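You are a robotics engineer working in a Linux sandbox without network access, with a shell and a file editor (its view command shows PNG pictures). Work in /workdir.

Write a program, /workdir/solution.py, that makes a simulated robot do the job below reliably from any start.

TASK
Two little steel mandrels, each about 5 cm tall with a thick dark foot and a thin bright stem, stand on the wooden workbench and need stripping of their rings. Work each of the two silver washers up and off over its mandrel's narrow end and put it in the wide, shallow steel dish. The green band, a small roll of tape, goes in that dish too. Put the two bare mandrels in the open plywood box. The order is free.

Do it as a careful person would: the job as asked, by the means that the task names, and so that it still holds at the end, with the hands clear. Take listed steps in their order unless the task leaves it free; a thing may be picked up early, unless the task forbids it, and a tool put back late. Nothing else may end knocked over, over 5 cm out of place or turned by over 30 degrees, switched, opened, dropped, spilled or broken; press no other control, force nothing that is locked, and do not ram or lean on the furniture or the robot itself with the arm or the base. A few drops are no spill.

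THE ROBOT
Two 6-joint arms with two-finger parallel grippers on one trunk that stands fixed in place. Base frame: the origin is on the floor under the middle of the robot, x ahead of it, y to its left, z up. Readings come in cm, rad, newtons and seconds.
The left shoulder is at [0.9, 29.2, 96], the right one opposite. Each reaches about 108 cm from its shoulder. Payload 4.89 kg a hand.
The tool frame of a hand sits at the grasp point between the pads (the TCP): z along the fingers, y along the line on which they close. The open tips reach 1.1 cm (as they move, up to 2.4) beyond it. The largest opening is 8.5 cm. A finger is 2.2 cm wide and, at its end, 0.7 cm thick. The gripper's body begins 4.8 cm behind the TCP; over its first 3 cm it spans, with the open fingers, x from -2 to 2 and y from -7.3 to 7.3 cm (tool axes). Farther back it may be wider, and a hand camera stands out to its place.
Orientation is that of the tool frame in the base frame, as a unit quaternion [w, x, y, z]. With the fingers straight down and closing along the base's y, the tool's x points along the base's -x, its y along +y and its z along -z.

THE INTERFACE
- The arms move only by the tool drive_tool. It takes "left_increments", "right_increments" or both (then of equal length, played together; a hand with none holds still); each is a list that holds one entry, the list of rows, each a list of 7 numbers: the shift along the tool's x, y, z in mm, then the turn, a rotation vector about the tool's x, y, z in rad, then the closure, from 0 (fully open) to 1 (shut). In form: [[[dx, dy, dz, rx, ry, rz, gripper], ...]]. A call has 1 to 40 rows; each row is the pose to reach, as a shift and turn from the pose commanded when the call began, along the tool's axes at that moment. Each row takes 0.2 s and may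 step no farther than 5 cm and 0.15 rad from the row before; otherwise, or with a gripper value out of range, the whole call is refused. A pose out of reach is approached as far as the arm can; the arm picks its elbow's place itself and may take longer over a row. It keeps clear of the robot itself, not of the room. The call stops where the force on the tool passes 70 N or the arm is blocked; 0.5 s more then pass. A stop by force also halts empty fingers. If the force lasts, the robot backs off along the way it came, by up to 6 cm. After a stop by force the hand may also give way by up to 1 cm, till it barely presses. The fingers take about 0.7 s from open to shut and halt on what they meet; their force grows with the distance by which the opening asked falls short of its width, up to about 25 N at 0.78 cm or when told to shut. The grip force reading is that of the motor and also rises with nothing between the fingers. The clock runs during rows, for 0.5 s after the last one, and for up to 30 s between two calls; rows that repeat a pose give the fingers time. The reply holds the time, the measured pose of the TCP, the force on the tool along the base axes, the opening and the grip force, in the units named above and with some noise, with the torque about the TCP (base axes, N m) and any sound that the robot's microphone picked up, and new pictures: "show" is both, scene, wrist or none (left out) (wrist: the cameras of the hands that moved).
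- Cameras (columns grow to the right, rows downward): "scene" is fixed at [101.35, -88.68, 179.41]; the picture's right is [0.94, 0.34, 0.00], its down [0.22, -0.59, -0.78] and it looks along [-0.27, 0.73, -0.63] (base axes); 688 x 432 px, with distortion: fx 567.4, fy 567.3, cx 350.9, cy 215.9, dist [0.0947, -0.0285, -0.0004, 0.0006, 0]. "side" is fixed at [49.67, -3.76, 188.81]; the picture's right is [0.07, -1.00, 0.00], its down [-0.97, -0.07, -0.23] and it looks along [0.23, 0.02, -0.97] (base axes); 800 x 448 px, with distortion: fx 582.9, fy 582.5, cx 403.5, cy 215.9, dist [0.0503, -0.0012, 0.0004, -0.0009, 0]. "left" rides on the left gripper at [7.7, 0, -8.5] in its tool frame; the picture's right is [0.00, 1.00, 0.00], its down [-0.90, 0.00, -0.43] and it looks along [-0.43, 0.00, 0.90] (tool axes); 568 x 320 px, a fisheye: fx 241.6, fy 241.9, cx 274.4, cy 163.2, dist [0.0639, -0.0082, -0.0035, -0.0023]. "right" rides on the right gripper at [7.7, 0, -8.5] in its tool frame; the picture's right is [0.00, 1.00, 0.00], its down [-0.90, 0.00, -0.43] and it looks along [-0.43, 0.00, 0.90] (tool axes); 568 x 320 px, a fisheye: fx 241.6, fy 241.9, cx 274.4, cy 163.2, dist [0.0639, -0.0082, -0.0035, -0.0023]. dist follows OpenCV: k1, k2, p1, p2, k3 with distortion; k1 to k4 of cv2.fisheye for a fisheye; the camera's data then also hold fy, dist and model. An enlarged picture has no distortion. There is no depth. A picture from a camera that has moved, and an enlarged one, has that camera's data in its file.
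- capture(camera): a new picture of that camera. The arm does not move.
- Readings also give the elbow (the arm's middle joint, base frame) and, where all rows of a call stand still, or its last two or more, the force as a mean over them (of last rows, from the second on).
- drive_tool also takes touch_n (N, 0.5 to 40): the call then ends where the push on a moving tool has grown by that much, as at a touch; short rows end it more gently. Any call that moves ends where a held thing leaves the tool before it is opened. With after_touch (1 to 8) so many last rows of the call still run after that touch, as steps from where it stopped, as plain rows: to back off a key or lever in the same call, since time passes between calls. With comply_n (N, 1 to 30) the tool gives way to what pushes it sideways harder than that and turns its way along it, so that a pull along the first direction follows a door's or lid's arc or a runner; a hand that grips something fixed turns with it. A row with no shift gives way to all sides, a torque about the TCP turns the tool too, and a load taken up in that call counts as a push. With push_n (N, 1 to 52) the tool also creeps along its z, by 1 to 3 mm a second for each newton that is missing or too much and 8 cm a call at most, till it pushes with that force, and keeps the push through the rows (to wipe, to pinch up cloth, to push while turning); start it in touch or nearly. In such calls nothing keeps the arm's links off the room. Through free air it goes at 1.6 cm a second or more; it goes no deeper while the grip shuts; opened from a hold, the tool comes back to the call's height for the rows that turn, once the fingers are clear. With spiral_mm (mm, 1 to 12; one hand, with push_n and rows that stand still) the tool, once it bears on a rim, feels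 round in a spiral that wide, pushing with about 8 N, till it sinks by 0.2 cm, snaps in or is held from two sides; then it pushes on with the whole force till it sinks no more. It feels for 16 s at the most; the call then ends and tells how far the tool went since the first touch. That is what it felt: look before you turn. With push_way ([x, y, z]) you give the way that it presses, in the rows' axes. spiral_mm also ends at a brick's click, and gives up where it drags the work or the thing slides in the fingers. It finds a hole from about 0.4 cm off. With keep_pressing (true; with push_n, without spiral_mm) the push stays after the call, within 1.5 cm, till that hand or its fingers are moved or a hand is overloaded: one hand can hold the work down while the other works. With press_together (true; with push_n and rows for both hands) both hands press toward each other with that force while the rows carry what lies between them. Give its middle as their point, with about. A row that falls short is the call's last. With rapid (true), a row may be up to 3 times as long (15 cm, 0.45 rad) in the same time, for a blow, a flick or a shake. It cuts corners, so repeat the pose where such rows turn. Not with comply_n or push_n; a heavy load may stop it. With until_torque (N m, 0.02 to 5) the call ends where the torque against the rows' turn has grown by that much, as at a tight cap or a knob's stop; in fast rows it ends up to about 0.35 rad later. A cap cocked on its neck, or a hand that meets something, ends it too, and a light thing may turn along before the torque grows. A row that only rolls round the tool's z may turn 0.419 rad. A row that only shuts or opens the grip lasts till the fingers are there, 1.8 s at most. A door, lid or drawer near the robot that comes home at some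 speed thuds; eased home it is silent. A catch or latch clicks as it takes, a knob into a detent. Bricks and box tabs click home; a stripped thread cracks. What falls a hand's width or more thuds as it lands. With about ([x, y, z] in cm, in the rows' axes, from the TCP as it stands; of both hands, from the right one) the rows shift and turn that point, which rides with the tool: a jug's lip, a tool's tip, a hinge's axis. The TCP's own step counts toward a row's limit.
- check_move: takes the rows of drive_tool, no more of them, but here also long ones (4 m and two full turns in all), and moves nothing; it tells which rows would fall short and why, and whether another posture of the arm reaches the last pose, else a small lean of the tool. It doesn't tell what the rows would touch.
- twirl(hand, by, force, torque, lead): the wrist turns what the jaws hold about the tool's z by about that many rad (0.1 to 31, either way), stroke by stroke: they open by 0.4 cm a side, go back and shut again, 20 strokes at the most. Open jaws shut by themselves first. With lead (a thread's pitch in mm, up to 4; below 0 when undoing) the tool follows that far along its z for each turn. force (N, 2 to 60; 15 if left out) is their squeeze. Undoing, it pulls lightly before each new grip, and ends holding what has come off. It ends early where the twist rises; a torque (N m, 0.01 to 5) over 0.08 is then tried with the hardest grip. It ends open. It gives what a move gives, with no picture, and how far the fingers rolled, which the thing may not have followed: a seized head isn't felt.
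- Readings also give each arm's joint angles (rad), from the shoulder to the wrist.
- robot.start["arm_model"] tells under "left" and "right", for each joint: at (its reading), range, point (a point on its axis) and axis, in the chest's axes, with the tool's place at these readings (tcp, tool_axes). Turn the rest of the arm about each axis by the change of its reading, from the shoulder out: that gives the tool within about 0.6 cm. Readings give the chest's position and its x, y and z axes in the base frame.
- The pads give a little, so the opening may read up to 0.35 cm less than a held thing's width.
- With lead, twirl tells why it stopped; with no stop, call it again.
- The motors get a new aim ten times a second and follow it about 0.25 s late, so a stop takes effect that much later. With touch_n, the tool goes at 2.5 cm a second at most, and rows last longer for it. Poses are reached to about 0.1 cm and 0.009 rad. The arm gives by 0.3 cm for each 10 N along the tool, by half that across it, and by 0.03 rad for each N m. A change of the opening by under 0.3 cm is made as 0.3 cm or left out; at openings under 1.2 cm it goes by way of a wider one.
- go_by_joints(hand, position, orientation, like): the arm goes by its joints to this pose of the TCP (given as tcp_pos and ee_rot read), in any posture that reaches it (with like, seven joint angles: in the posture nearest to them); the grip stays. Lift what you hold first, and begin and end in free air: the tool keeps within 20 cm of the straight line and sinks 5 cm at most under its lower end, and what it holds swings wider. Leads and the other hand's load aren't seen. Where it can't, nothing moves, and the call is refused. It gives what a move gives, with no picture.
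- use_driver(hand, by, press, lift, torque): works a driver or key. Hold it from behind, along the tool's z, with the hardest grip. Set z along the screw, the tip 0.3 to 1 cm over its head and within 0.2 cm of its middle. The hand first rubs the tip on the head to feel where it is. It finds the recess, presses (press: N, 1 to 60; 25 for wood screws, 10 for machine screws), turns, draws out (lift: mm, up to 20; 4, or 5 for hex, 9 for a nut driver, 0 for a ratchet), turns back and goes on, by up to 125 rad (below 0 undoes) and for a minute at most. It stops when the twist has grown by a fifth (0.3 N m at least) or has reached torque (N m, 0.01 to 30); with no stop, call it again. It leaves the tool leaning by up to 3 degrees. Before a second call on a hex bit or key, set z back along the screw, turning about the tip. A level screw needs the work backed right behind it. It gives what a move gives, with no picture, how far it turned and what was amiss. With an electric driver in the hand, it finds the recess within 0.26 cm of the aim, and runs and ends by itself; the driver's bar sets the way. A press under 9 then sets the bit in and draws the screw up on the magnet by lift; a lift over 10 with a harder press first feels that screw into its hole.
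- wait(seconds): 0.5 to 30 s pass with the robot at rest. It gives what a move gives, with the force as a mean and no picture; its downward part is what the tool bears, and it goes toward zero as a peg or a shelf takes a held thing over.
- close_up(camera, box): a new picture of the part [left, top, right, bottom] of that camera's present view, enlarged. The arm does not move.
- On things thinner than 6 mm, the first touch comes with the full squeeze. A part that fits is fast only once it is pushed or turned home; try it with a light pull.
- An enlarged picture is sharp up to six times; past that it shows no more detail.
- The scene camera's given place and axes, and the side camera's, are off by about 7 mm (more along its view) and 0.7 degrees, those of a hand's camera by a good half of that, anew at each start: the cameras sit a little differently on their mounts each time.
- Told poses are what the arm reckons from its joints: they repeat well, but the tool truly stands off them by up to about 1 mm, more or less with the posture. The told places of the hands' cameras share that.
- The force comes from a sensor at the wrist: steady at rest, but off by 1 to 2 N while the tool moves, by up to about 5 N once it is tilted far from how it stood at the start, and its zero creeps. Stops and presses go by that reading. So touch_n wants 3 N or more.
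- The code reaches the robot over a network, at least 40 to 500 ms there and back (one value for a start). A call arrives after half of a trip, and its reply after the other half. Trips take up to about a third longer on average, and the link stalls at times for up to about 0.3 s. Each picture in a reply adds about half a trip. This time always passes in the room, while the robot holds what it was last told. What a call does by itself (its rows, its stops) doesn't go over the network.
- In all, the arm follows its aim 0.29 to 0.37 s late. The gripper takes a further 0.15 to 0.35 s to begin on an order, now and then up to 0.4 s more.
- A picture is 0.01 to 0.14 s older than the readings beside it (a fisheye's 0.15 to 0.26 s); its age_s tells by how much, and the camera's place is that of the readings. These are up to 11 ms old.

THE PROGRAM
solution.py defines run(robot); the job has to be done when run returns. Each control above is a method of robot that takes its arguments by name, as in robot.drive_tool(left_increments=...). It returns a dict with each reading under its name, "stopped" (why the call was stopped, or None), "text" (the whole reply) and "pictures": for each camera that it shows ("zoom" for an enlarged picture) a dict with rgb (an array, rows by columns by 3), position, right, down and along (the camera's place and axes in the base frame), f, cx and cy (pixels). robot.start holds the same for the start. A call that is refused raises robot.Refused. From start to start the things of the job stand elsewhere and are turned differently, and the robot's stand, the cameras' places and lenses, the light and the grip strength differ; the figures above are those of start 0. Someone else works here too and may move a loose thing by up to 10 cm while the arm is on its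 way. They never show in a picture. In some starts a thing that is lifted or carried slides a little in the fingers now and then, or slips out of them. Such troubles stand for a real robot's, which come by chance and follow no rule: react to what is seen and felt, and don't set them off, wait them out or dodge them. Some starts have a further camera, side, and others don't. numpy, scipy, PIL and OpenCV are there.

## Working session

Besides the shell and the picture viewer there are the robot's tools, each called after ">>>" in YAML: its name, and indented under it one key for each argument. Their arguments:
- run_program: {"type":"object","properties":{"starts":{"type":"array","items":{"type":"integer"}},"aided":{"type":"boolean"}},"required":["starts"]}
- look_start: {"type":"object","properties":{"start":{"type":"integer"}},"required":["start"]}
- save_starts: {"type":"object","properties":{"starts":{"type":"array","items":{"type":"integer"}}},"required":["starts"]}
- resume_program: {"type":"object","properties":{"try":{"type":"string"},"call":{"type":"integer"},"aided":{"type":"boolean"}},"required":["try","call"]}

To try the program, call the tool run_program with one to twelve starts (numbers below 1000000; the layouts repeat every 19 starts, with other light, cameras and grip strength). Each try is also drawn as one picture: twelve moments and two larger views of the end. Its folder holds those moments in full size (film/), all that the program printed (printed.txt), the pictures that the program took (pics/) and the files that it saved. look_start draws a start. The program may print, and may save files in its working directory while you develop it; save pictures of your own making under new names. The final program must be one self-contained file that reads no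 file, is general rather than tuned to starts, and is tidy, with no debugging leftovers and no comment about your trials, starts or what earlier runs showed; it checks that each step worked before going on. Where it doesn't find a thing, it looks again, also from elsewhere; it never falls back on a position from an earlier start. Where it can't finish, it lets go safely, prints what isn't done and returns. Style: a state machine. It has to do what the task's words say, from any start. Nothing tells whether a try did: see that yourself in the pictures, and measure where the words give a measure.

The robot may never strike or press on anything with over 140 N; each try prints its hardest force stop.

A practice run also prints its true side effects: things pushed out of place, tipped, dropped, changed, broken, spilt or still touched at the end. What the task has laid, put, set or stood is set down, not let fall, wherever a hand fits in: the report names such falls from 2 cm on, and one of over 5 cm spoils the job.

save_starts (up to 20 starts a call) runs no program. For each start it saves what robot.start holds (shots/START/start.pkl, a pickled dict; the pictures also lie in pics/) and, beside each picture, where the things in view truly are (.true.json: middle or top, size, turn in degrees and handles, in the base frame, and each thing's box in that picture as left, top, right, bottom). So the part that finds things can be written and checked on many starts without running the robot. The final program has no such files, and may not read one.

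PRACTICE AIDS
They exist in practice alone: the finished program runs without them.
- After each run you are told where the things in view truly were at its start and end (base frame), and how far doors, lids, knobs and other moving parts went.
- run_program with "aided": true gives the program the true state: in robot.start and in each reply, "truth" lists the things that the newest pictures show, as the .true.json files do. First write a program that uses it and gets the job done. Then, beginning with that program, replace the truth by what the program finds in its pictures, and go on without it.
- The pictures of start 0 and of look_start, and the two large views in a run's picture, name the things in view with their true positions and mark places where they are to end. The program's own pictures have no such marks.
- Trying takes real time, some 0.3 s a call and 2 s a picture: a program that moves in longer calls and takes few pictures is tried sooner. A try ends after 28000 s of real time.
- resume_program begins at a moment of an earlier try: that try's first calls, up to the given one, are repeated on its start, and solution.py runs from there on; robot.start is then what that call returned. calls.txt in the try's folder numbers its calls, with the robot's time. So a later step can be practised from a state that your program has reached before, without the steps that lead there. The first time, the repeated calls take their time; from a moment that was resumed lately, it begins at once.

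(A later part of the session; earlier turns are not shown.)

View /workdir/view/a.png

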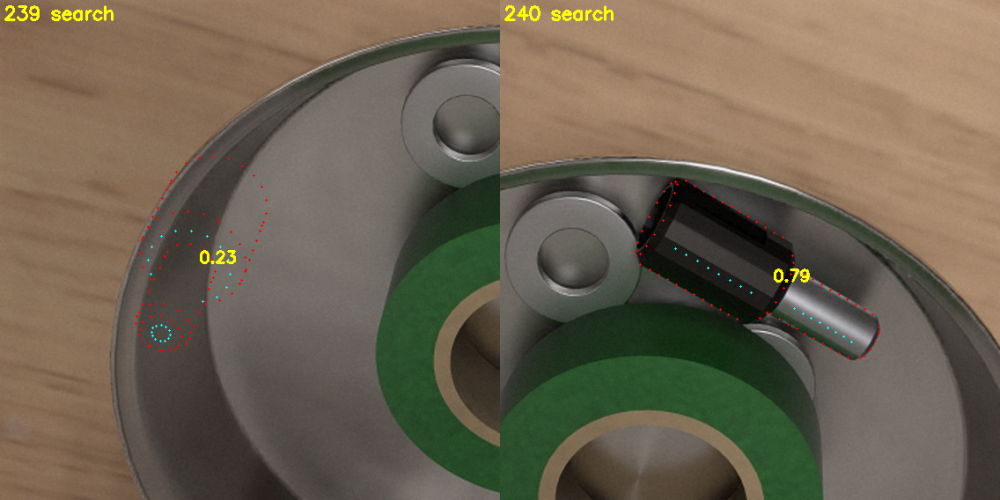

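```bash
cd /workdir; ls; ls runs | tail -30; wc -l dev/src/*; cat dev/build.sh; cat dev/src/00_head.py dev/src/10_shapes.py
```

```text
dev
pics
runs
shots
solution.py
start0
view
011_start5
011_start6
011_start8
011_start9
012_start10
012_start12
012_start13
012_start14
012_start5
012_start6
012_start8
012_start9
013_start100
013_start101
013_start102
013_start103
013_start104
013_start105
013_start106
013_start107
013_start108
013_start109
013_start110
013_start111
014_start118
014_start119
014_start130
014_start131
014_start133
014_start135
   41 dev/src/00_head.py
  189 dev/src/10_shapes.py
  213 dev/src/20_vision.py
  124 dev/src/30_arm.py
  338 dev/src/40_plan.py
  335 dev/src/50_job.py
 1240 total
#!/bin/bash
cd /workdir; cat dev/src/*.py > solution.py; for f in "$@"; do cat dev/$f.py >> solution.py; done; python -c "import ast;ast.parse(open('solution.py').read())" && wc -l solution.py
"""Strip two mandrels: washers and tape go in the steel dish, the bare mandrels in the plywood box.

Everything is found with the hands' cameras, by matching simple models of the things against
the edges and colours of a picture. Lengths are in cm and angles in rad, in the base frame.
"""
from dataclasses import dataclass, field, replace
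from enum import Enum, auto
from itertools import chain, product

import cv2
import numpy as np
from scipy.ndimage import distance_transform_edt, maximum_filter
from scipy.optimize import least_squares
from scipy.spatial.distance import cdist
from scipy.spatial.transform import Rotation

UP = np.array([0.0, 0.0, 1.0])


def unit(vectors):
    return vectors / (np.linalg.norm(vectors, axis=-1, keepdims=True) + 1e-12)


def turn(vector):
    return Rotation.from_rotvec(vector).as_matrix()


def apart(a, b):
    """Distance between two points as seen from above."""
    return np.hypot(a[0] - b[0], a[1] - b[1])


def at_height(start, through, height):
    """The point at a height on the line through two points."""
    return start + (through - start) * (height - start[2]) / (through[2] - start[2])


def ramp(values, low, high):
    return np.clip((values - low) / (high - low), 0, 1)


# ---------------------------------------------------------------- what the things look like

GREY, STEEL, GREEN, DARK, WOOD = range(5)


def ring(radius, height):
    """Points on a level circle; each row holds a point and the edge's direction there."""
    angles = np.linspace(0, 2 * np.pi, int(np.clip(24 * radius, 12, 48)), endpoint=False)
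    cos, sin, zero = np.cos(angles), np.sin(angles), 0 * angles
    return np.column_stack([radius * cos, radius * sin, zero + height, -sin, cos, zero])


def line(start, end, count):
    """Points on a straight edge, in the same form."""
    along = unit(np.subtract(end, start))
    return np.hstack([np.linspace(start, end, count), np.tile(along, (count, 1))])


def rectangle(half_x, half_y, height):
    corners = [(half_x, half_y, height), (-half_x, half_y, height),
               (-half_x, -half_y, height), (half_x, -half_y, height)]
    return np.vstack([line(corners[k - 1], corners[k], 16)[1:-1] for k in range(4)])


class Shape:
    """Edges and coloured patches of a thing, about the middle of its underside.

    It is searched for in steps of grain, and turned in yaw_count steps through yaw_range.
    """

    def __init__(self, edges, patches, grain, yaw_count=1, yaw_range=2 * np.pi, bulk=None):
        self.edges, self.grain = np.vstack(edges), grain
        self.yaw_count, self.yaw_range = yaw_count, yaw_range
        self.spots = np.vstack([points[:, :3] for _, points in patches] or [np.zeros((0, 3))])
        self.colours = np.array([colour for colour, points in patches for _ in points], int)
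        self.points = np.vstack(bulk or edges)[:, :3]

    def yaws(self, fineness):
        count = self.yaw_count * fineness if self.yaw_count > 1 else 1
        return np.linspace(0, self.yaw_range, count, endpoint=False)

    def solid(self, points):
        return np.zeros(points.shape[:-1], bool)

    def outline(self, eye):
        return self.edges

    def in_sight(self, points, eye):
        path = points[:, None] + np.geomspace(0.1, 5, 16)[:, None] * unit(eye - points)[:, None]
        return ~self.solid(path).any(1)

    def marks(self, eye):
        """Edge points, edge directions, colour spots and their colours that show from eye."""
        edges = self.outline(eye)
        edges, seen = edges[self.in_sight(edges[:, :3], eye)], self.in_sight(self.spots, eye)
        return edges[:, :3], edges[:, 3:], self.spots[seen], self.colours[seen]


class Turned(Shape):
    """A round part with a profile of (radius, height): it has flanks and hides its far side."""

    def __init__(self, profile, edges, patches, grain, bore=0.0):
        super().__init__(edges, patches, grain)
        self.profile, self.bore = profile, bore

    def solid(self, points):
        radii, heights = np.transpose(self.profile)
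        radius = np.hypot(points[..., 0], points[..., 1])
        skin = np.interp(points[..., 2], heights, radii, left=0, right=0)
        return (self.bore < radius) & (radius < skin - 0.02)

    def outline(self, eye):
        side, edges = np.cross(UP, unit(eye)), [self.edges]
        for (radius, low), (other, high) in zip(self.profile, self.profile[1:]):
            if radius == other:
                count = int(1 + 6 * (high - low) * np.linalg.norm(side))
                edges += [line(flank + low * UP, flank + high * UP, count)
                          for flank in (radius * unit(side), -radius * unit(side))]
        return np.vstack(edges)


class Tipped(Turned):
    """A turned part whose axis is tipped by an angle toward x."""

    def __init__(self, angle, yaw_count, profile, edges, patches, grain, bore=0.0):
        super().__init__(profile, edges, patches, grain, bore)
        sin, cos = np.sin(angle), np.cos(angle)
        self.lean = turn([0, angle, 0]).T
        self.origin = np.array([-sin * profile[-1][1] / 2, 0, max(sin * r - cos * z for r, z in profile)])
        self.points, self.yaw_count = self.points @ self.lean + self.origin, yaw_count

    def marks(self, eye):
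        edges, directions, spots, colours = super().marks(self.lean @ (eye - self.origin))
        return edges @ self.lean + self.origin, directions @ self.lean, spots @ self.lean + self.origin, colours


class Crate(Shape):
    """The box, whose walls hide the far edges of its underside."""

    def solid(self, points):
        return (abs(points[..., :2]) < BOX_OUTSIDE - 0.02).all(-1) & (points[..., 2] < BOX_HEIGHT)


def mandrel_profile(radius):
    foot, top = 3 * radius, 5.5 * radius
    return [(radius - 0.1, 0), (radius, 0.15), (radius, foot - 0.3), (radius - 0.18, foot),
            (STEM_RADIUS, foot), (STEM_RADIUS, top - 0.18), (STEM_RADIUS - 0.11, top)]


def standing_mandrel(radius, colour):
    profile = mandrel_profile(radius)
    patches = [(STEEL, ring(0.15, 5.5 * radius)), (colour, ring(radius - 0.2, 3 * radius))]
    return Turned(profile, [ring(*profile[k]) for k in (1, 2, 4, 5, 6)], patches, 0.08)


def lying_mandrel(radius, colour):
    """A bright foot is polished and mirrors what is round it, so only a dark one has a patch."""
    profile, foot, top = mandrel_profile(radius), 3 * radius, 5.5 * radius
    patches = [(STEEL, line((-STEM_RADIUS, 0, foot + 0.4), (-STEM_RADIUS, 0, top - 0.4), 8))]
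    if colour == DARK:
        patches.append((DARK, line((-radius, 0, 0.4), (-radius, 0, foot - 0.5), 8)))
    return Tipped(np.pi / 2, 24, profile, [ring(*profile[k]) for k in (0, 3, 6)], patches, 0.08)


def finger_pads(width):
    """The two pads as their own camera sees them, in the tool frame."""
    inner = width / 2 + 0.04
    seam, outer, tip = inner + 0.16, inner + 0.68, tip_reach(width) - 0.24
    root = tip - 3.49
    sides = [((1.1, seam, tip - 0.1), (1.1, seam, root + 0.1), 14),
             ((1.1, outer, tip - 0.1), (1.1, outer, root + 0.1), 14),
             ((-1.12, inner, tip - 0.5), (-1.12, inner, root + 0.1), 14),
             ((1.1, inner + 0.1, tip), (1.1, outer - 0.05, tip), 10),
             ((1.1, seam + 0.05, root), (1.1, outer - 0.05, root), 10),
             ((-1.12, inner + 0.03, root), (-1.12, seam + 0.1, root), 6)]
    return Shape([line(np.multiply(a, [1, s, 1]), np.multiply(b, [1, s, 1]), count)
                  for a, b, count in sides for s in (-1, 1)], [], 0.04)


MANDREL_FEET, STEM_RADIUS = ((0.8, DARK), (0.9, STEEL)), 0.44
WASHER_RADIUS, WASHER_BORE, WASHER_HEIGHT = 1.2, 0.63, 0.26
TAPE_RADIUS, TAPE_CORE, TAPE_BORE, TAPE_HEIGHT = 3.12, 2.07, 1.74, 1.88
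DISH_RADIUS, DISH_INSIDE, DISH_FLOOR, DISH_HEIGHT = 7.5, 6.1, 1.35, 4.1
BOX_OUTSIDE, BOX_INSIDE = np.array([10.5, 8.75]), np.array([9.9, 8.15])
BOX_FLOOR, BOX_HEIGHT = 0.5, 6.3

STANDING = [standing_mandrel(*foot) for foot in MANDREL_FEET]
LYING = [lying_mandrel(*foot) for foot in MANDREL_FEET]
WASHER = Shape([ring(WASHER_RADIUS, WASHER_HEIGHT), ring(WASHER_BORE, WASHER_HEIGHT)],
               [(STEEL, ring(0.92, WASHER_HEIGHT))], 0.08)
TAPE_PROFILE = [(TAPE_RADIUS, 0), (TAPE_RADIUS, TAPE_HEIGHT)]
TAPE_EDGES = [ring(TAPE_RADIUS, 0)] + [ring(r, TAPE_HEIGHT) for r in (TAPE_RADIUS, TAPE_CORE, TAPE_BORE)]
TAPE_FACE, TAPE_SIDE = (GREEN, ring(2.6, TAPE_HEIGHT)), (GREEN, ring(TAPE_RADIUS, TAPE_HEIGHT / 2))
TAPE = Turned(TAPE_PROFILE, TAPE_EDGES, [TAPE_FACE], 0.1, TAPE_BORE)
TIPPED_TAPES = [Tipped(angle, 14, TAPE_PROFILE, TAPE_EDGES, [TAPE_FACE, TAPE_SIDE], 0.2, TAPE_BORE)
                for angle in (0.35, 0.75, 1.15, np.pi / 2)]
DISH = Shape([ring(DISH_RADIUS, DISH_HEIGHT)], [(GREY, ring(r, DISH_HEIGHT)) for r in (4.5, 6.5)], 0.25,
             bulk=[ring(DISH_RADIUS, DISH_HEIGHT), ring(6.5, 2.15), ring(DISH_INSIDE, 0.6)])
BOX = Crate([rectangle(*BOX_INSIDE, BOX_HEIGHT), rectangle(*BOX_OUTSIDE, BOX_HEIGHT), rectangle(*BOX_OUTSIDE, 0)],
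            [(WOOD, rectangle(*BOX_INSIDE + 0.3, BOX_HEIGHT))], 0.3, 52, np.pi,
            [rectangle(*size, z) for size in (BOX_INSIDE, BOX_OUTSIDE) for z in (0, BOX_HEIGHT / 2, BOX_HEIGHT)])


@dataclass(eq=False)
class Thing:
    """A shape at a place; score tells how well a picture bears that out, from 0 to 1."""
    shape: Shape
    place: np.ndarray
    axes: np.ndarray = field(default_factory=lambda: np.eye(3))
    score: float = 0.0

    @property
    def points(self):
        return self.shape.points @ self.axes.T + self.place

    @property
    def top(self):
        return self.points[:, 2].max()

    @property
    def middle(self):
        return self.place + UP * (self.shape.points[:, 2].min() + self.shape.points[:, 2].max()) / 2

    def marks(self, eye):
        edges, directions, spots, colours = self.shape.marks((eye - self.place) @ self.axes)
        return (edges @ self.axes.T + self.place, directions @ self.axes.T,
                spots @ self.axes.T + self.place, colours)
```

```bash
cd /workdir; cat dev/src/20_vision.py dev/src/30_arm.py
```

```text
# ---------------------------------------------------------------- finding them in pictures

def sample(image, pixels):
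    pixels = pixels.astype(np.float32)
    return cv2.remap(image, pixels[..., 0], pixels[..., 1], cv2.INTER_LINEAR,
                     borderMode=cv2.BORDER_REPLICATE)


def blur(image, sigma):
    return cv2.GaussianBlur(image, (0, 0), sigma)


class View:
    """A picture from a hand's camera, as log tones: brightness, warmth and greenness."""

    def __init__(self, picture, camera, hand=None):
        told = Rotation.from_matrix(
            np.column_stack([picture['right'], picture['down'], picture['along']])).as_matrix()
        self.picture, self.camera, self.hand = picture, camera, hand
        self.eye = picture['position'] + told @ camera.shift
        self.axes = told @ camera.twist
        self.size = np.array(picture['rgb'].shape[1::-1])
        red, green, blue = np.log(picture['rgb'].astype(np.float32) + 4).transpose(2, 0, 1)
        self.tones = np.dstack([(red + green + blue) / 3, red - blue, green - (red + blue) / 2])

    def project(self, points):
        lens = self.picture
        x, y, z = np.moveaxis((points - self.eye) @ self.axes, -1, 0)
        if lens.get('model') == 'fisheye':
            radius = np.hypot(x, y) + 1e-9
            angle = np.arctan2(radius, z)
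            scale = angle * np.polyval([*lens['dist'][::-1], 1], angle ** 2) / radius
        else:
            scale = 1 / np.maximum(z, 1e-3)
        return np.stack([lens['cx'] + lens['f'] * scale * x,
                         lens['cy'] + lens.get('fy', lens['f']) * scale * y], -1)

    def shows(self, points):
        """Which points lie in the picture, and not behind the camera's own hand."""
        pixels = self.project(points)
        shown = ((pixels > 2) & (pixels < self.size - 3)).all(-1)
        shown &= unit(points - self.eye) @ self.axes[:, 2] > np.cos(1.05)
        if self.hand is not None:
            tcp, axes, width = self.hand
            eye, ray = (self.eye - tcp) @ axes, (points - self.eye) @ axes
            crossing = eye + ray * (eye[0] - 1.2) / np.maximum(-ray[..., :1], 1e-6)
            behind_tips = tip_reach(width) - crossing[..., 2]
            finger = np.interp(behind_tips, (0, 1.2, 3.5, 4.3, 6), (0.9, 1.6, 1.9, 3.4, 7))
            shown &= (behind_tips < 0) | (abs(crossing[..., 1]) > width / 2 + finger)
        return shown

    def from_above(self, xs, ys, height):
        """The tones on a level grid, and which of its cells the picture shows."""
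        grid = np.stack(np.broadcast_arrays(xs[:, None], ys[None, :], height), -1)
        pixels_per_cell = (xs[1] - xs[0]) * self.picture['f'] / (self.eye[2] - height)
        tones = blur(self.tones, max(0.3, 0.4 * pixels_per_cell))
        return sample(tones, self.project(grid)), self.shows(grid)

    def colours(self, tones):
        """How much each cell looks GREY, STEEL, GREEN, DARK and WOOD, judged against the bench."""
        light, warmth, greenness = np.moveaxis(tones - self.camera.wood, -1, 0)
        green, cool = ramp(greenness, 0.15, 0.3), ramp(-warmth, 0.1, 0.25)
        grey = cool * (1 - green) * ramp(warmth, -0.9, -0.7) * ramp(light, -1.5, -1.1)
        return np.stack([grey, grey * ramp(light, -1.05, -0.75), green, ramp(-light, 0.8, 1.2), 1 - cool])


@dataclass
class Camera:
    """How a hand's camera truly sits against its told place, and the bench's tones in it."""
    shift: np.ndarray = field(default_factory=lambda: np.zeros(3))
    twist: np.ndarray = field(default_factory=lambda: np.eye(3))
    wood: np.ndarray = field(default_factory=lambda: np.zeros(3))


def edge_field(tones):
    """Edges as complex numbers: near 1 in size where clear, at twice the angle of their normal."""
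    soft = blur(tones, 0.8)
    slope = (cv2.Sobel(soft, -1, 0, 1) + 1j * cv2.Sobel(soft, -1, 1, 0)) / 8
    square, power = (slope ** 2).sum(2), (abs(slope) ** 2).sum(2)
    return (blur(square.real, 1.2) + 1j * blur(square.imag, 1.2)) / (blur(power, 1.2) + 0.02 ** 2)


def scan(view, guesses, span, least_shown=0.85):
    """Slide the guesses over the bench by up to span; gives the matches, best first.

    least_shown is the share of a thing that the picture has to show for a full score.
    """
    eye, level = view.eye, guesses[0].middle[2]
    step = max(guesses[0].shape.grain, (eye[2] - level) / view.picture['f'])
    cell = step / 2
    shifts = step * np.arange(-int(span / step), int(span / step) + 1)

    def flatten(points):
        gain = (eye[2] - level) / (eye[2] - points[:, 2:])
        return eye[:2] + (points - eye)[:, :2] * gain, gain

    flat, gain = flatten(np.vstack([guess.points for guess in guesses]))
    corner = (flat - span * gain).min(0) - 1
    xs, ys = map(np.arange, corner, (flat + span * gain).max(0) + 1, (cell, cell))
    tones, shown = view.from_above(xs, ys, level)
    edges, colours = edge_field(tones) * shown, view.colours(tones) * shown

    def cells(points, dx, dy):
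        flat, gain = flatten(points)
        rows = np.rint((flat[:, :1] + gain * dx - corner[0]) / cell).astype(int)
        columns = np.rint((flat[:, 1:] + gain * dy - corner[1]) / cell).astype(int)
        return rows[:, :, None] * len(ys) + columns[:, None, :]

    def visible(index, least_share):
        return np.maximum(shown.take(index).sum(0), least_share * len(index))

    def match(guess, dx, dy):
        aside = np.array([dx.mean(), dy.mean(), 0])
        points, directions, spots, wanted = guess.marks(eye - aside)
        normals = np.cross(points + aside - eye, directions)[:, :2] @ [1, 1j]
        index = cells(points, dx, dy)
        agreement = np.einsum('n,nij->ij', normals.conj() / (normals + 1e-9), edges.take(index)).real
        score = agreement / visible(index, least_shown)
        if len(spots):
            index = cells(spots, dx, dy)
            likeness = colours.take(index + wanted[:, None, None] * shown.size).sum(0)
            score *= likeness / visible(index, least_shown ** 2)
        return score

    scores = np.zeros((len(guesses), len(shifts), len(shifts)), np.float32)
    tile_count = 1 + int(10 * span / np.linalg.norm(guesses[0].middle - eye))
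    for rows, columns in product(np.array_split(np.arange(len(shifts)), tile_count), repeat=2):
        dx, dy = shifts[rows], shifts[columns]
        if shown.take(cells(guesses[0].points, dx[[0, -1]], dy[[0, -1]])).any():
            scores[:, rows[:, None], columns] = [match(guess, dx, dy) for guess in guesses]
    best = scores.max(0)
    peaks = np.argwhere(best == maximum_filter(best, 1 + 2 * int(min(span, 1) / step)))
    matches = []
    for i, j in sorted(peaks, key=lambda peak: -best[tuple(peak)])[:20]:
        guess = guesses[scores[:, i, j].argmax()]
        matches.append(replace(guess, place=guess.place + [shifts[i], shifts[j], 0], score=best[i, j]))
    return matches


def snap(view, thing, pivot, spread):
    """Shift a thing and turn it about pivot till its edges lie on those of the picture.

    spread holds how far it may be off: three shifts and three turns.
    """
    points, directions, _, _ = thing.marks(view.eye)
    shown = view.shows(points)
    if not shown.any():
        return thing
    points, directions = points[shown], directions[shown]
    soft, change = blur(view.tones, 0.8), np.zeros(6)
    grain = thing.shape.grain * view.picture['f'] / np.linalg.norm(thing.middle - view.eye)

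    def moved(change, points):
        shift, twist = np.split(change * spread, 2)
        return (points - pivot) @ turn(twist).T + pivot + shift

    for reach in np.maximum(grain * np.array([1.5, 0.8, 0.5]), 2):
        here = view.project(moved(change, points))
        normals = unit(view.project(moved(change, points + 0.01 * directions)) - here) @ [[0, 1], [-1, 0]]
        offsets = np.arange(-reach, reach + 0.1, 0.25)
        across = here[:, None] + offsets[:, None] * normals[:, None]
        contrast = np.linalg.norm(sample(soft, across + normals[:, None] / 2)
                                  - sample(soft, across - normals[:, None] / 2), axis=2)
        best = np.arange(len(here)), np.argmax(contrast * np.exp(-0.5 * (offsets / reach) ** 2), 1)
        goals, weights = across[best], ramp(contrast[best], 0, 0.05)

        def misses(change):
            return np.r_[weights * ((view.project(moved(change, points)) - goals) * normals).sum(1), change / 2]

        change = least_squares(misses, change, loss='cauchy', f_scale=reach / 5, max_nfev=12).x
    return replace(thing, place=moved(change, thing.place), axes=turn((change * spread)[3:]) @ thing.axes)


def measure_camera(view, pads):
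    """Where a camera truly sits, from a picture of its own finger pads; None if they don't match."""
    view.hand = None
    matches = [scan(view, [replace(pads, place=pads.place + rise * UP)], 1.8)[0]
               for rise in np.arange(-2, 2.01, 0.1)]
    spread = np.array([0.5, 0.5, 0.5, 0.002, 0.002, 0.002])
    fits = [scan(view, [snap(view, match, view.eye, spread)], 0)[0]
            for match in sorted(matches, key=lambda match: -match.score)[:4]]
    best = max(fits, key=lambda fit: fit.score)
    if best.score < 0.55:
        return None
    undo = pads.axes @ best.axes.T
    eye = undo @ (view.eye - best.place) + pads.place
    return Camera((eye - view.eye) @ view.axes, view.axes.T @ undo @ view.axes)


def bench_height(views, middle):
    """The level, below two views of the bench near middle, at which they agree best."""
    xs, ys = (np.arange(-30, 30, 0.25) + value for value in middle[:2])

    def best_of(heights, detail):
        def agreement(height):
            (a, shown_a), (b, shown_b) = (view.from_above(xs, ys, height) for view in views)
            both, alike = shown_a & shown_b, np.tanh(detail(a[..., 0])) * np.tanh(detail(b[..., 0]))
            return alike[both].sum() / (both.sum() + 2000)
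        return max(heights, key=agreement)

    rough = best_of(min(view.eye[2] for view in views) - np.arange(20, 70, 0.75),
                    lambda light: 20 * (blur(light, 1) - blur(light, 4)))
    return best_of(rough + np.arange(-2.5, 2.51, 0.1), lambda light: 100 * np.gradient(blur(light, 0.7), axis=1))


def bench_tones(view, middle):
    """The usual tones of the bench round middle."""
    xs, ys = (np.arange(-20, 20, 0.5) + value for value in middle[:2])
    tones, shown = view.from_above(xs, ys, middle[2])
    tones = tones[shown]
    return np.median(tones[tones[:, 0] > np.median(tones[:, 0])], axis=0)


# ---------------------------------------------------------------- the arms

FULL_OPENING, PAD_HALF_WIDTH = 8.5, 1.1
CAMERA_MOUNT = np.array([7.7, 0, -8.5])
TILTS = (0.0, 0.17, 0.35, 0.52)


class Setback(Exception):
    """A step didn't work: the arm was stopped, or the thing isn't in the fingers."""


def tip_reach(width):
    """How far the fingertips stand beyond the TCP at an opening."""
    return np.sqrt(5.75 ** 2 - (width / 2 - 0.57) ** 2) - 3.3


def hand_axes(yaw, tilt):
    """Tool axes with the fingers down, their tips leaning by tilt toward the direction yaw."""
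    return turn(yaw * UP) @ turn([0, -tilt, 0]) @ np.diag([-1.0, 1.0, -1.0])


def hand_gaps(things, tcps, axes, opening):
    """For each thing and each TCP, the least gap to the gripper; below 0 where they meet."""
    tip, half, tcps = tip_reach(opening), opening / 2, np.atleast_2d(tcps) @ axes
    blocks = [((0, 0, tip - 1), (PAD_HALF_WIDTH, half + 0.75, 1)),
              ((0, 0, tip - 2.75), (1.4, half + 2, 0.75)),
              ((0, 0, tip - 5.5), (2, half + 3.2, 2)),
              ((0, 0, -6.3), (2, 7.3, 1.5)),
              ((0, 0, -12), (4.2, 7.3, 4.2)),
              (CAMERA_MOUNT, (2.2, 2.5, 2.2))]
    gaps = np.zeros((len(things), len(tcps)))
    for k, thing in enumerate(things):
        local = (thing.points @ axes).T[:, None, :] - tcps.T[:, :, None]
        gaps[k] = np.min([(abs(local - np.reshape(middle, (3, 1, 1))) - np.reshape(size, (3, 1, 1))).max(0).min(1)
                          for middle, size in blocks], axis=0)
    return gaps


class Arm:
    """One arm with its gripper and camera."""

    def __init__(self, robot, side):
        self.robot, self.side, self.readings = robot, side, robot.start
        self.sign = 1 if side == 'left' else -1
        self.shoulder = np.array([6, 42 * self.sign, 96])
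        self.camera, self.opening = Camera(), FULL_OPENING
        self.held_width = None

    @property
    def tcp(self):
        return np.array(self.readings[self.side + '_tcp_pos'], float)

    @property
    def axes(self):
        return Rotation.from_quat(np.roll(self.readings[self.side + '_ee_rot'], -1)).as_matrix()

    @property
    def attitude(self):
        axes = self.axes
        return np.arctan2(-axes[0, 1], axes[1, 1]), np.arcsin(-axes[2, 0])

    @property
    def width(self):
        return self.readings[self.side + '_width']

    def heading(self, points):
        """The direction in which the arm lies when it reaches for the points."""
        x, y, _ = np.transpose(points - self.shoulder)
        return np.arctan2(y, x) + self.sign * np.arcsin(12.7 / np.hypot(x, y))

    def reaches(self, tcps, axes):
        wrist = tcps - 24.2 * axes[:, 2]
        heading = self.heading(wrist)
        across = np.transpose([-np.sin(heading), np.cos(heading), 0 * heading])
        forearm_end = wrist - 10 * unit(np.cross(axes[:, 2], across)) + 12.7 * self.sign * across
        return np.linalg.norm(forearm_end - self.shoulder, axis=-1) < 80.3

    def drive(self, rows, **options):
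        closure = 1 - self.opening / FULL_OPENING
        rows = [[float(value) for value in (*row, closure)] for row in rows]
        self.readings = self.robot.drive_tool(**{self.side + '_increments': [rows]}, **options)
        stopped = self.readings['stopped']
        if stopped and self.held_width:
            self.readings = self.robot.wait(seconds=0.7)
        if self.held_width and self.width < self.held_width - 0.4:
            self.held_width = None
            raise Setback('the thing slipped out of the fingers')
        return stopped

    def move(self, tcp, attitude=None, step=3.0, **options):
        """Go straight to a pose. With touch_n, tells whether a touch ended the move."""
        start, end = np.r_[self.tcp, self.attitude], np.r_[tcp, attitude or self.attitude]
        change = end - start
        count = 1 + int(max(np.linalg.norm(change[:3]) / step, np.linalg.norm(change[3:]) / 0.12))
        for leg in np.array_split(np.linspace(start, end, count + 1)[1:], 1 + count // 22):
            here, axes = self.tcp, self.axes
            rows = [(*10 * (pose[:3] - here) @ axes,
                     *Rotation.from_matrix(axes.T @ hand_axes(*pose[3:])).as_rotvec()) for pose in leg]
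            stopped = self.drive(rows + rows[-1:] * 2, **options)
            if stopped and 'touch_n' in options:
                return True
            if stopped or np.linalg.norm(self.tcp - leg[-1, :3]) > 1.5:
                raise Setback(stopped or 'the arm fell short')
        return False

    def set_fingers(self, opening):
        self.opening, self.held_width = float(np.clip(opening, 0, FULL_OPENING)), None
        self.drive([np.zeros(6)] * 5)

    def look(self):
        picture = self.robot.capture(camera=self.side)['pictures'][self.side]
        return View(picture, self.camera, (self.tcp, self.axes, self.width))

    def look_closely(self, view, points, margin):
        """An enlarged view of the points and a margin round them, unless they fill the view."""
        pixels = view.project(np.vstack([points + margin * way for way in np.r_[np.eye(3), -np.eye(3)]]))
        half = max(np.ptp(pixels, axis=0).max() / 2, 35)
        if half > 130:
            return view
        middle = np.clip((pixels.min(0) + pixels.max(0)) / 2, half, view.size - half)
        box = [int(value) for value in (*middle - half, *middle + half)]
        return View(self.robot.close_up(camera=self.side, box=box)['pictures']['zoom'], self.camera, view.hand)
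```

```bash
cd /workdir; cat dev/src/40_plan.py
```

```text
# ---------------------------------------------------------------- what is known of the bench

@dataclass
class Rest:
    """Ways for a thing to rest: shapes and heights over the bench, give or take rise and lean."""
    shapes: list
    levels: tuple = (0.0,)
    rise: float = 0.0
    lean: float = 0.0


@dataclass(eq=False)
class Kind:
    """A sort of thing, with its ways to rest, the likelier first.

    Parts have a container, and in it slots: (away from the arm, to its left).
    """
    name: str
    count: int
    rests: list
    least_score: float = 0.45
    container: 'Kind' = None
    slots: tuple = ()


DISHES = Kind('steel dish', 1, [Rest([DISH])])
BOXES = Kind('plywood box', 1, [Rest([BOX])], least_score=0.66)
WASHERS = Kind('washer', 2, [Rest([WASHER], (0.0, TAPE_HEIGHT, 2.55), rise=0.4)],
               container=DISHES, slots=((-3.3, -2.3), (-3.3, 2.3)))
TAPES = Kind('roll of tape', 1, [Rest([TAPE], (0.0, DISH_HEIGHT)), Rest(TIPPED_TAPES, rise=0.5, lean=0.15)],
             container=DISHES, slots=((1.6, 0),))
MANDRELS = Kind('mandrel', 2, [Rest(STANDING), Rest(LYING)], container=BOXES, slots=((-1.5, 2.5), (-1.5, -2.5)))
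PARTS = (WASHERS, TAPES, MANDRELS)


def floor_margin(container, points):
    """How far the points lie inside the edge of a container's floor."""
    local = ((points - container.place) @ container.axes)[..., :2]
    if container.shape is DISH:
        return DISH_INSIDE - np.linalg.norm(local, axis=-1)
    return (BOX_INSIDE - abs(local)).min(-1)


def floor_height(container):
    return container.place[2] + (DISH_FLOOR if container.shape is DISH else BOX_FLOOR)


class Bench:
    """The bench's height and the things that have been seen on it."""

    def __init__(self, height):
        self.height = height
        self.things = {kind: [] for kind in (DISHES, BOXES, *PARTS)}

    def containers(self):
        return self.things[DISHES] + self.things[BOXES]

    def others(self, thing):
        return [other for things in self.things.values() for other in things if other is not thing]

    def forget(self, thing):
        for kind, things in self.things.items():
            self.things[kind] = [other for other in things if other is not thing]

    def correct_height(self, error):
        """Trust a touch over the cameras, unless it is too far off to have been the ground."""
        if abs(error) < 0.8:
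            self.height += error
            for thing in self.others(None):
                thing.place = thing.place + error * UP

    def stowed(self, kind):
        return [thing for container in self.things[kind.container] for thing in self.things[kind]
                if floor_margin(container, thing.place) > 0 and thing.place[2] < floor_height(container) + 2.3]

    def loose(self, kind):
        return [thing for thing in self.things[kind] if thing not in self.stowed(kind)]

    def missing(self, kind):
        return max(0, kind.count - len(self.things[kind]))

    def threaded(self, thing):
        """The rings round a standing mandrel, or the mandrel in a ring."""
        def is_round(ring, mandrel):
            bore = {WASHER: WASHER_BORE + 0.3, TAPE: TAPE_BORE}.get(ring.shape, 0)
            return mandrel.shape in STANDING and apart(ring.place, mandrel.place) < bore

        return [other for other in self.others(thing) if is_round(thing, other) or is_round(other, thing)]

    def covered(self, thing):
        """Whether the tape lies on a thing and hides it."""
        return thing.shape is WASHER and any(apart(thing.place, tape.place) < TAPE_RADIUS + WASHER_RADIUS / 2
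                                             for tape in self.things[TAPES])

    def behind_container(self, thing, eye):
        """Whether a thing would lie beside a container, with the container between it and the eye."""
        for container in self.containers():
            flare = DISH_RADIUS - DISH_INSIDE if container.shape is DISH else 0
            over_rim = floor_margin(container, at_height(eye, thing.middle, container.top)) > -flare
            if over_rim and thing.middle[2] < container.top and floor_margin(container, thing.middle) < 0:
                return True
        return False

    def ground(self, point):
        """The height of what a thing at this point rests on."""
        return max([floor_height(container) for container in self.containers()
                    if floor_margin(container, point) > 0], default=self.height)

    def guesses(self, rest, eye, point, fineness=1):
        """Each way in which a thing may rest on the line from eye through point."""
        guesses = []
        for shape, level in product(rest.shapes, rest.levels):
            rise, place = Thing(shape, np.zeros(3)).middle[2], point
            for _ in range(2):
                base = self.height if shape in (DISH, BOX) else max(self.height + level, self.ground(place))
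                place = at_height(eye, point, base + rise) - rise * UP
            guesses += [Thing(shape, place, turn(yaw * UP)) for yaw in shape.yaws(fineness)]
        return guesses

    def find(self, arm, view, kind, point, span, count=1):
        """Note up to count things of a kind, not known yet, within span of point; gives them."""
        def is_new(thing):
            return (all(apart(thing.middle, other.middle) > 1.5 for other in self.things[kind])
                    and not (kind.container and self.behind_container(thing, view.eye)))

        def close_fits(rest):
            spread = np.array([1, 1, rest.rise, rest.lean, rest.lean, 0.2])
            matches = scan(view, self.guesses(rest, view.eye, point), span)
            for match in [m for m in matches if is_new(m) and m.score > 0.4 * kind.least_score][:count + 3]:
                close = arm.look_closely(view, match.points, 1.5)
                guess = scan(close, self.guesses(rest, close.eye, match.middle, 3), 15 * match.shape.grain)[0]
                yield scan(close, [snap(close, guess, guess.middle, spread)], 0)[0]

        fits, found = [], []
        for fit in chain.from_iterable(map(close_fits, kind.rests if count else ())):
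            if all(apart(fit.middle, other.middle) > 1.5 or fit.score > other.score + 0.1 for other in fits):
                fits.append(fit)
            if sum(other.score > kind.least_score + 0.15 and is_new(other) for other in fits) >= count:
                break
        for fit in sorted(fits, key=lambda fit: -fit.score):
            if len(found) < count and fit.score > kind.least_score and is_new(fit):
                self.things[kind].append(fit)
                found.append(fit)
        return found

    def stayed(self, kind, view):
        """Whether a container, half hidden by the hand, fits its known place as well as any other."""
        known = self.things[kind][0]
        best = scan(view, self.guesses(kind.rests[0], view.eye, known.middle), 12, 0.4)[0]
        return scan(view, [known], 0.8, 0.4)[0].score > max(0.4, best.score - 0.1)

    def bare_spots(self, view, middle):
        """Places in a view with bare wood all round them."""
        xs, ys = (np.arange(-30, 30, 0.5) + value for value in middle[:2])
        tones, shown = view.from_above(xs, ys, self.height)
        colours = view.colours(tones)
        room = 0.5 * distance_transform_edt(shown & (colours[WOOD] > 0.5) & (colours[DARK] < 0.5))
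        spots = np.array([(xs[i], ys[j], self.height) for i, j in 3 * np.argwhere(room[::3, ::3] > 4)])
        return np.array([spot for spot in spots if self.ground(spot) == self.height]).reshape(-1, 3)


# ---------------------------------------------------------------- where to put the hand

HOVER, CLEARANCE, OPEN_BY = 8.5, 1.3, 1.4


@dataclass
class Grip:
    """A way to hold a shape.

    point goes between the pads, and the fingertips go down to the height low, both in the shape's
    frame. sway is how far the thing may lean when set down. yaw, if any, ties the hand to the shape.
    aside is how far the point lies off the pads' middle, and droop how much lower the thing may come
    to hang if it slides or swivels. With no width, the shut fingertips press on the thing to drag it.
    """
    width: float
    point: tuple
    low: float
    sway: float
    yaw: float = None
    aside: float = 0.0
    droop: float = 0.0
    cost: float = 0.0

    @property
    def highest(self):
        """How high over the bench the fingertips have to go with this grip."""
        return max(HOVER, BOX_HEIGHT + CLEARANCE + self.low + self.droop)


def lying_grips(radius):
    """By the foot, by the stem, and from end to end."""
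    return [Grip(2 * radius, (-radius, 0, radius), 0.15, 0.6, yaw=0.0, droop=1.5),
            Grip(2 * STEM_RADIUS, (radius / 4 + 1.5, 0, radius), 0.15, 0.2, yaw=0.0, droop=3.5, cost=2.0),
            Grip(5.5 * radius, (0, 0, radius), 0.15, 0.6, yaw=np.pi / 2, cost=1.5),
            Grip(5.5 * radius, (0, 0, radius), 0.15, 0.6, yaw=np.pi / 2, aside=-0.6, cost=2.0)]


def tipped_tape_grips(shape):
    """Across the roll; one that stands on edge also by its two faces."""
    top = shape.points[:, 2].max()
    grips = [Grip(2 * TAPE_RADIUS, (0, 0, top / 2), top / 2 - 0.8, 0.4, yaw=0.0, droop=1.0)]
    if shape is TIPPED_TAPES[-1]:
        grips.append(Grip(TAPE_HEIGHT, (0, 0, top - 1), top - 2, 0.6, yaw=np.pi / 2))
    return grips


DRAG = Grip(0.0, (0, 0, WASHER_HEIGHT), -0.2, 0.6, aside=-0.4, cost=1.0)
GRIPS = {WASHER: [Grip(2 * WASHER_RADIUS, (0, 0, WASHER_HEIGHT / 2), -0.5, 0.6, aside=aside, cost=abs(aside))
                  for aside in (0.0, 0.75, -0.75)],
         TAPE: [Grip(2 * TAPE_RADIUS, (0, 0, 1.2), 0.4, 0.2, droop=0.5)],
         **{shape: tipped_tape_grips(shape) for shape in TIPPED_TAPES},
         **{shape: [Grip(2 * STEM_RADIUS, (0, 0, 3 * radius + 1.1), 3 * radius + 0.35, 0.0, droop=1.0)]
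            for shape, (radius, _) in zip(STANDING, MANDREL_FEET)},
         **{shape: lying_grips(radius) for shape, (radius, _) in zip(LYING, MANDREL_FEET)}}


@dataclass
class Hold:
    """A hand on a thing."""
    arm: Arm
    thing: Thing
    grip: Grip
    attitude: tuple

    def __post_init__(self):
        grip, tilt = self.grip, self.attitude[1]
        toward_low_corner = min(tilt * PAD_HALF_WIDTH + grip.aside, 0.95)
        dip = (PAD_HALF_WIDTH - toward_low_corner) * np.sin(tilt)
        self.bites = tilt == TILTS[-1] if grip is DRAG else dip < grip.point[2]
        depth = (grip.point[2] - grip.low - dip) / np.cos(tilt)
        self.axes, self.opening = hand_axes(*self.attitude), 0.0 if grip is DRAG else grip.width + OPEN_BY
        self.tcp = (self.thing.place + self.thing.axes @ grip.point
                    + self.axes @ [-toward_low_corner, 0, depth - tip_reach(grip.width)])

    def load(self, axes):
        """The held thing's points and the fingertips' low corner, from the TCP, with other axes."""
        points = (self.thing.points - self.tcp) @ self.axes @ axes.T
        return points, axes @ [PAD_HALF_WIDTH, 0, tip_reach(self.grip.width)]

    def raised(self, tcp, axes, height):
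        """The TCP over tcp that has the fingertips at a height."""
        return tcp * [1, 1, 0] + UP * (height - self.load(axes)[1][2])

    def backed_off(self, height):
        """The TCP back along the fingers' line that has the fingertips at a height."""
        rise = self.raised(self.tcp, self.axes, height)[2] - self.tcp[2]
        return self.tcp + self.axes[:, 2] * rise / self.axes[2, 2]

    def is_like(self, other):
        return apart(self.tcp, other.tcp) < 1.5 and abs(np.sin(self.attitude[0] - other.attitude[0])) < 0.6


def crowding(gaps, wanted):
    """The cost of gaps that are smaller than wanted."""
    return np.maximum(0, wanted - gaps) + 5 * np.maximum(0, 0.2 - gaps)


def plan_set_down(bench, hold, spots, wish):
    """The best of the spots for a held thing, as (cost, spot, TCP, attitude); None if out of reach."""
    arm, plans = hold.arm, []
    obstacles = [other for other in bench.others(hold.thing) if apart(other.place, wish) < 35]
    tilts = [tilt for tilt in TILTS if abs(tilt - hold.attitude[1]) <= hold.grip.sway]
    for tilt, swing in product(tilts if len(spots) else (), (0, -0.6, 0.6, -1.2, 1.2)):
        attitude = arm.heading(wish) + swing, tilt
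        axes = hand_axes(*attitude)
        points, corner = hold.load(axes)
        middle = (points.min(0) + points.max(0)) / 2
        tcps = spots - [*middle[:2], min(points[:, 2].min(), corner[2])]
        within = arm.reaches(hold.raised(tcps, axes, bench.height + hold.grip.highest), axes)
        if not within.any():
            continue
        places, tcps = spots[within], tcps[within]
        radius = np.linalg.norm((points - middle)[:, :2], axis=1).max()
        costs = (0.5 * apart(places.T, wish) + 0.2 * abs(swing) + abs(tilt - hold.attitude[1])
                 + crowding(hand_gaps(obstacles, tcps, axes, hold.opening), 0.7).sum(0))
        for other in obstacles:
            costs += crowding(cdist(places[:, :2], other.points[:, :2]).min(1) - radius, 0.8)
        best = costs.argmin()
        plans.append((costs[best], places[best], tcps[best], attitude))
    return min(plans, key=lambda plan: plan[0], default=None)


def plan_stowing(bench, kind, hold, shunned=()):
    """Where in its container to set a held thing down, away from the shunned spots."""
    container = bench.things[kind.container][0]
    slot = kind.slots[len(bench.stowed(kind)) % kind.count]
    wish = container.place + turn(hold.arm.heading(container.place) * UP) @ [*slot, 0]
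    steps = np.arange(-8, 9) * (0.7 if container.shape is DISH else 1.2)
    spots = np.array([(wish[0] + x, wish[1] + y, floor_height(container)) for x, y in product(steps, steps)])
    spots = [spot for spot in spots[floor_margin(container, spots) > hold.grip.width / 2 + 0.5]
             if all(apart(spot, other) > 2 for other in shunned)]
    return plan_set_down(bench, hold, np.array(spots), wish)


def plan_hold(bench, arms, kind, thing, failures, wary):
    """The best hold on a thing, by an arm that can stow it if one can.

    Unless wary, the hand may brush what is near, or drag a washer that lies on the bench.
    """
    threaded = bench.threaded(thing)
    if any(other.shape is WASHER for other in threaded):
        return None
    obstacles = [other for other in bench.others(thing) if apart(other.place, thing.place) < 30
                 and other.top > thing.place[2] + 0.3 and not (other.shape in STANDING and other in threaded)]
    plans, grips = [], GRIPS[thing.shape]
    if not wary and thing.shape is WASHER and thing.place[2] < bench.height + 1:
        grips = grips + [DRAG]
    for arm, grip, tilt in product(arms, grips, TILTS):
        heading, swings, options = arm.heading(thing.place), np.arange(-1.5, 1.6, 0.25), []
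        if grip.yaw is not None:
            swings = np.arctan2(thing.axes[1, 0], thing.axes[0, 0]) + grip.yaw - heading + np.pi * np.arange(-2, 3)
        for swing in swings[abs(swings) < 2]:
            hold = Hold(arm, thing, grip, (heading + swing, tilt))
            gaps = hand_gaps(obstacles, hold.tcp, hold.axes, hold.opening)
            top = hold.raised(hold.tcp, hold.axes, bench.height + grip.highest)
            if hold.bites and not (wary and (gaps < 0).any()) and arm.reaches(top, hold.axes):
                options.append((grip.cost + 2 * tilt + 0.2 * abs(swing) + crowding(gaps, 1.2).sum()
                                + sum(map(hold.is_like, failures)), hold))
        if options:
            cost, hold = min(options, key=lambda option: option[0])
            stowing = plan_stowing(bench, kind, hold)
            plans.append((cost + (min(stowing[0], 6) if stowing else 8), hold))
    return min(plans, key=lambda plan: plan[0], default=(None, None))[1]


def plan_viewpoint(arms, point, height):
    """Arm, TCP and attitude for the steepest free view of a point from a height over it."""
    for tilt, arm in product((*TILTS, 0.7), arms):
        attitude = arm.heading(point), tilt
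        axes = hand_axes(*attitude)
        sight = hand_axes(attitude[0], tilt + 0.2)[:, 2]
        tcp = point + sight * height / sight[2] - axes @ CAMERA_MOUNT
        if arm.reaches(tcp, axes):
            return arm, tcp, attitude
    return None
```

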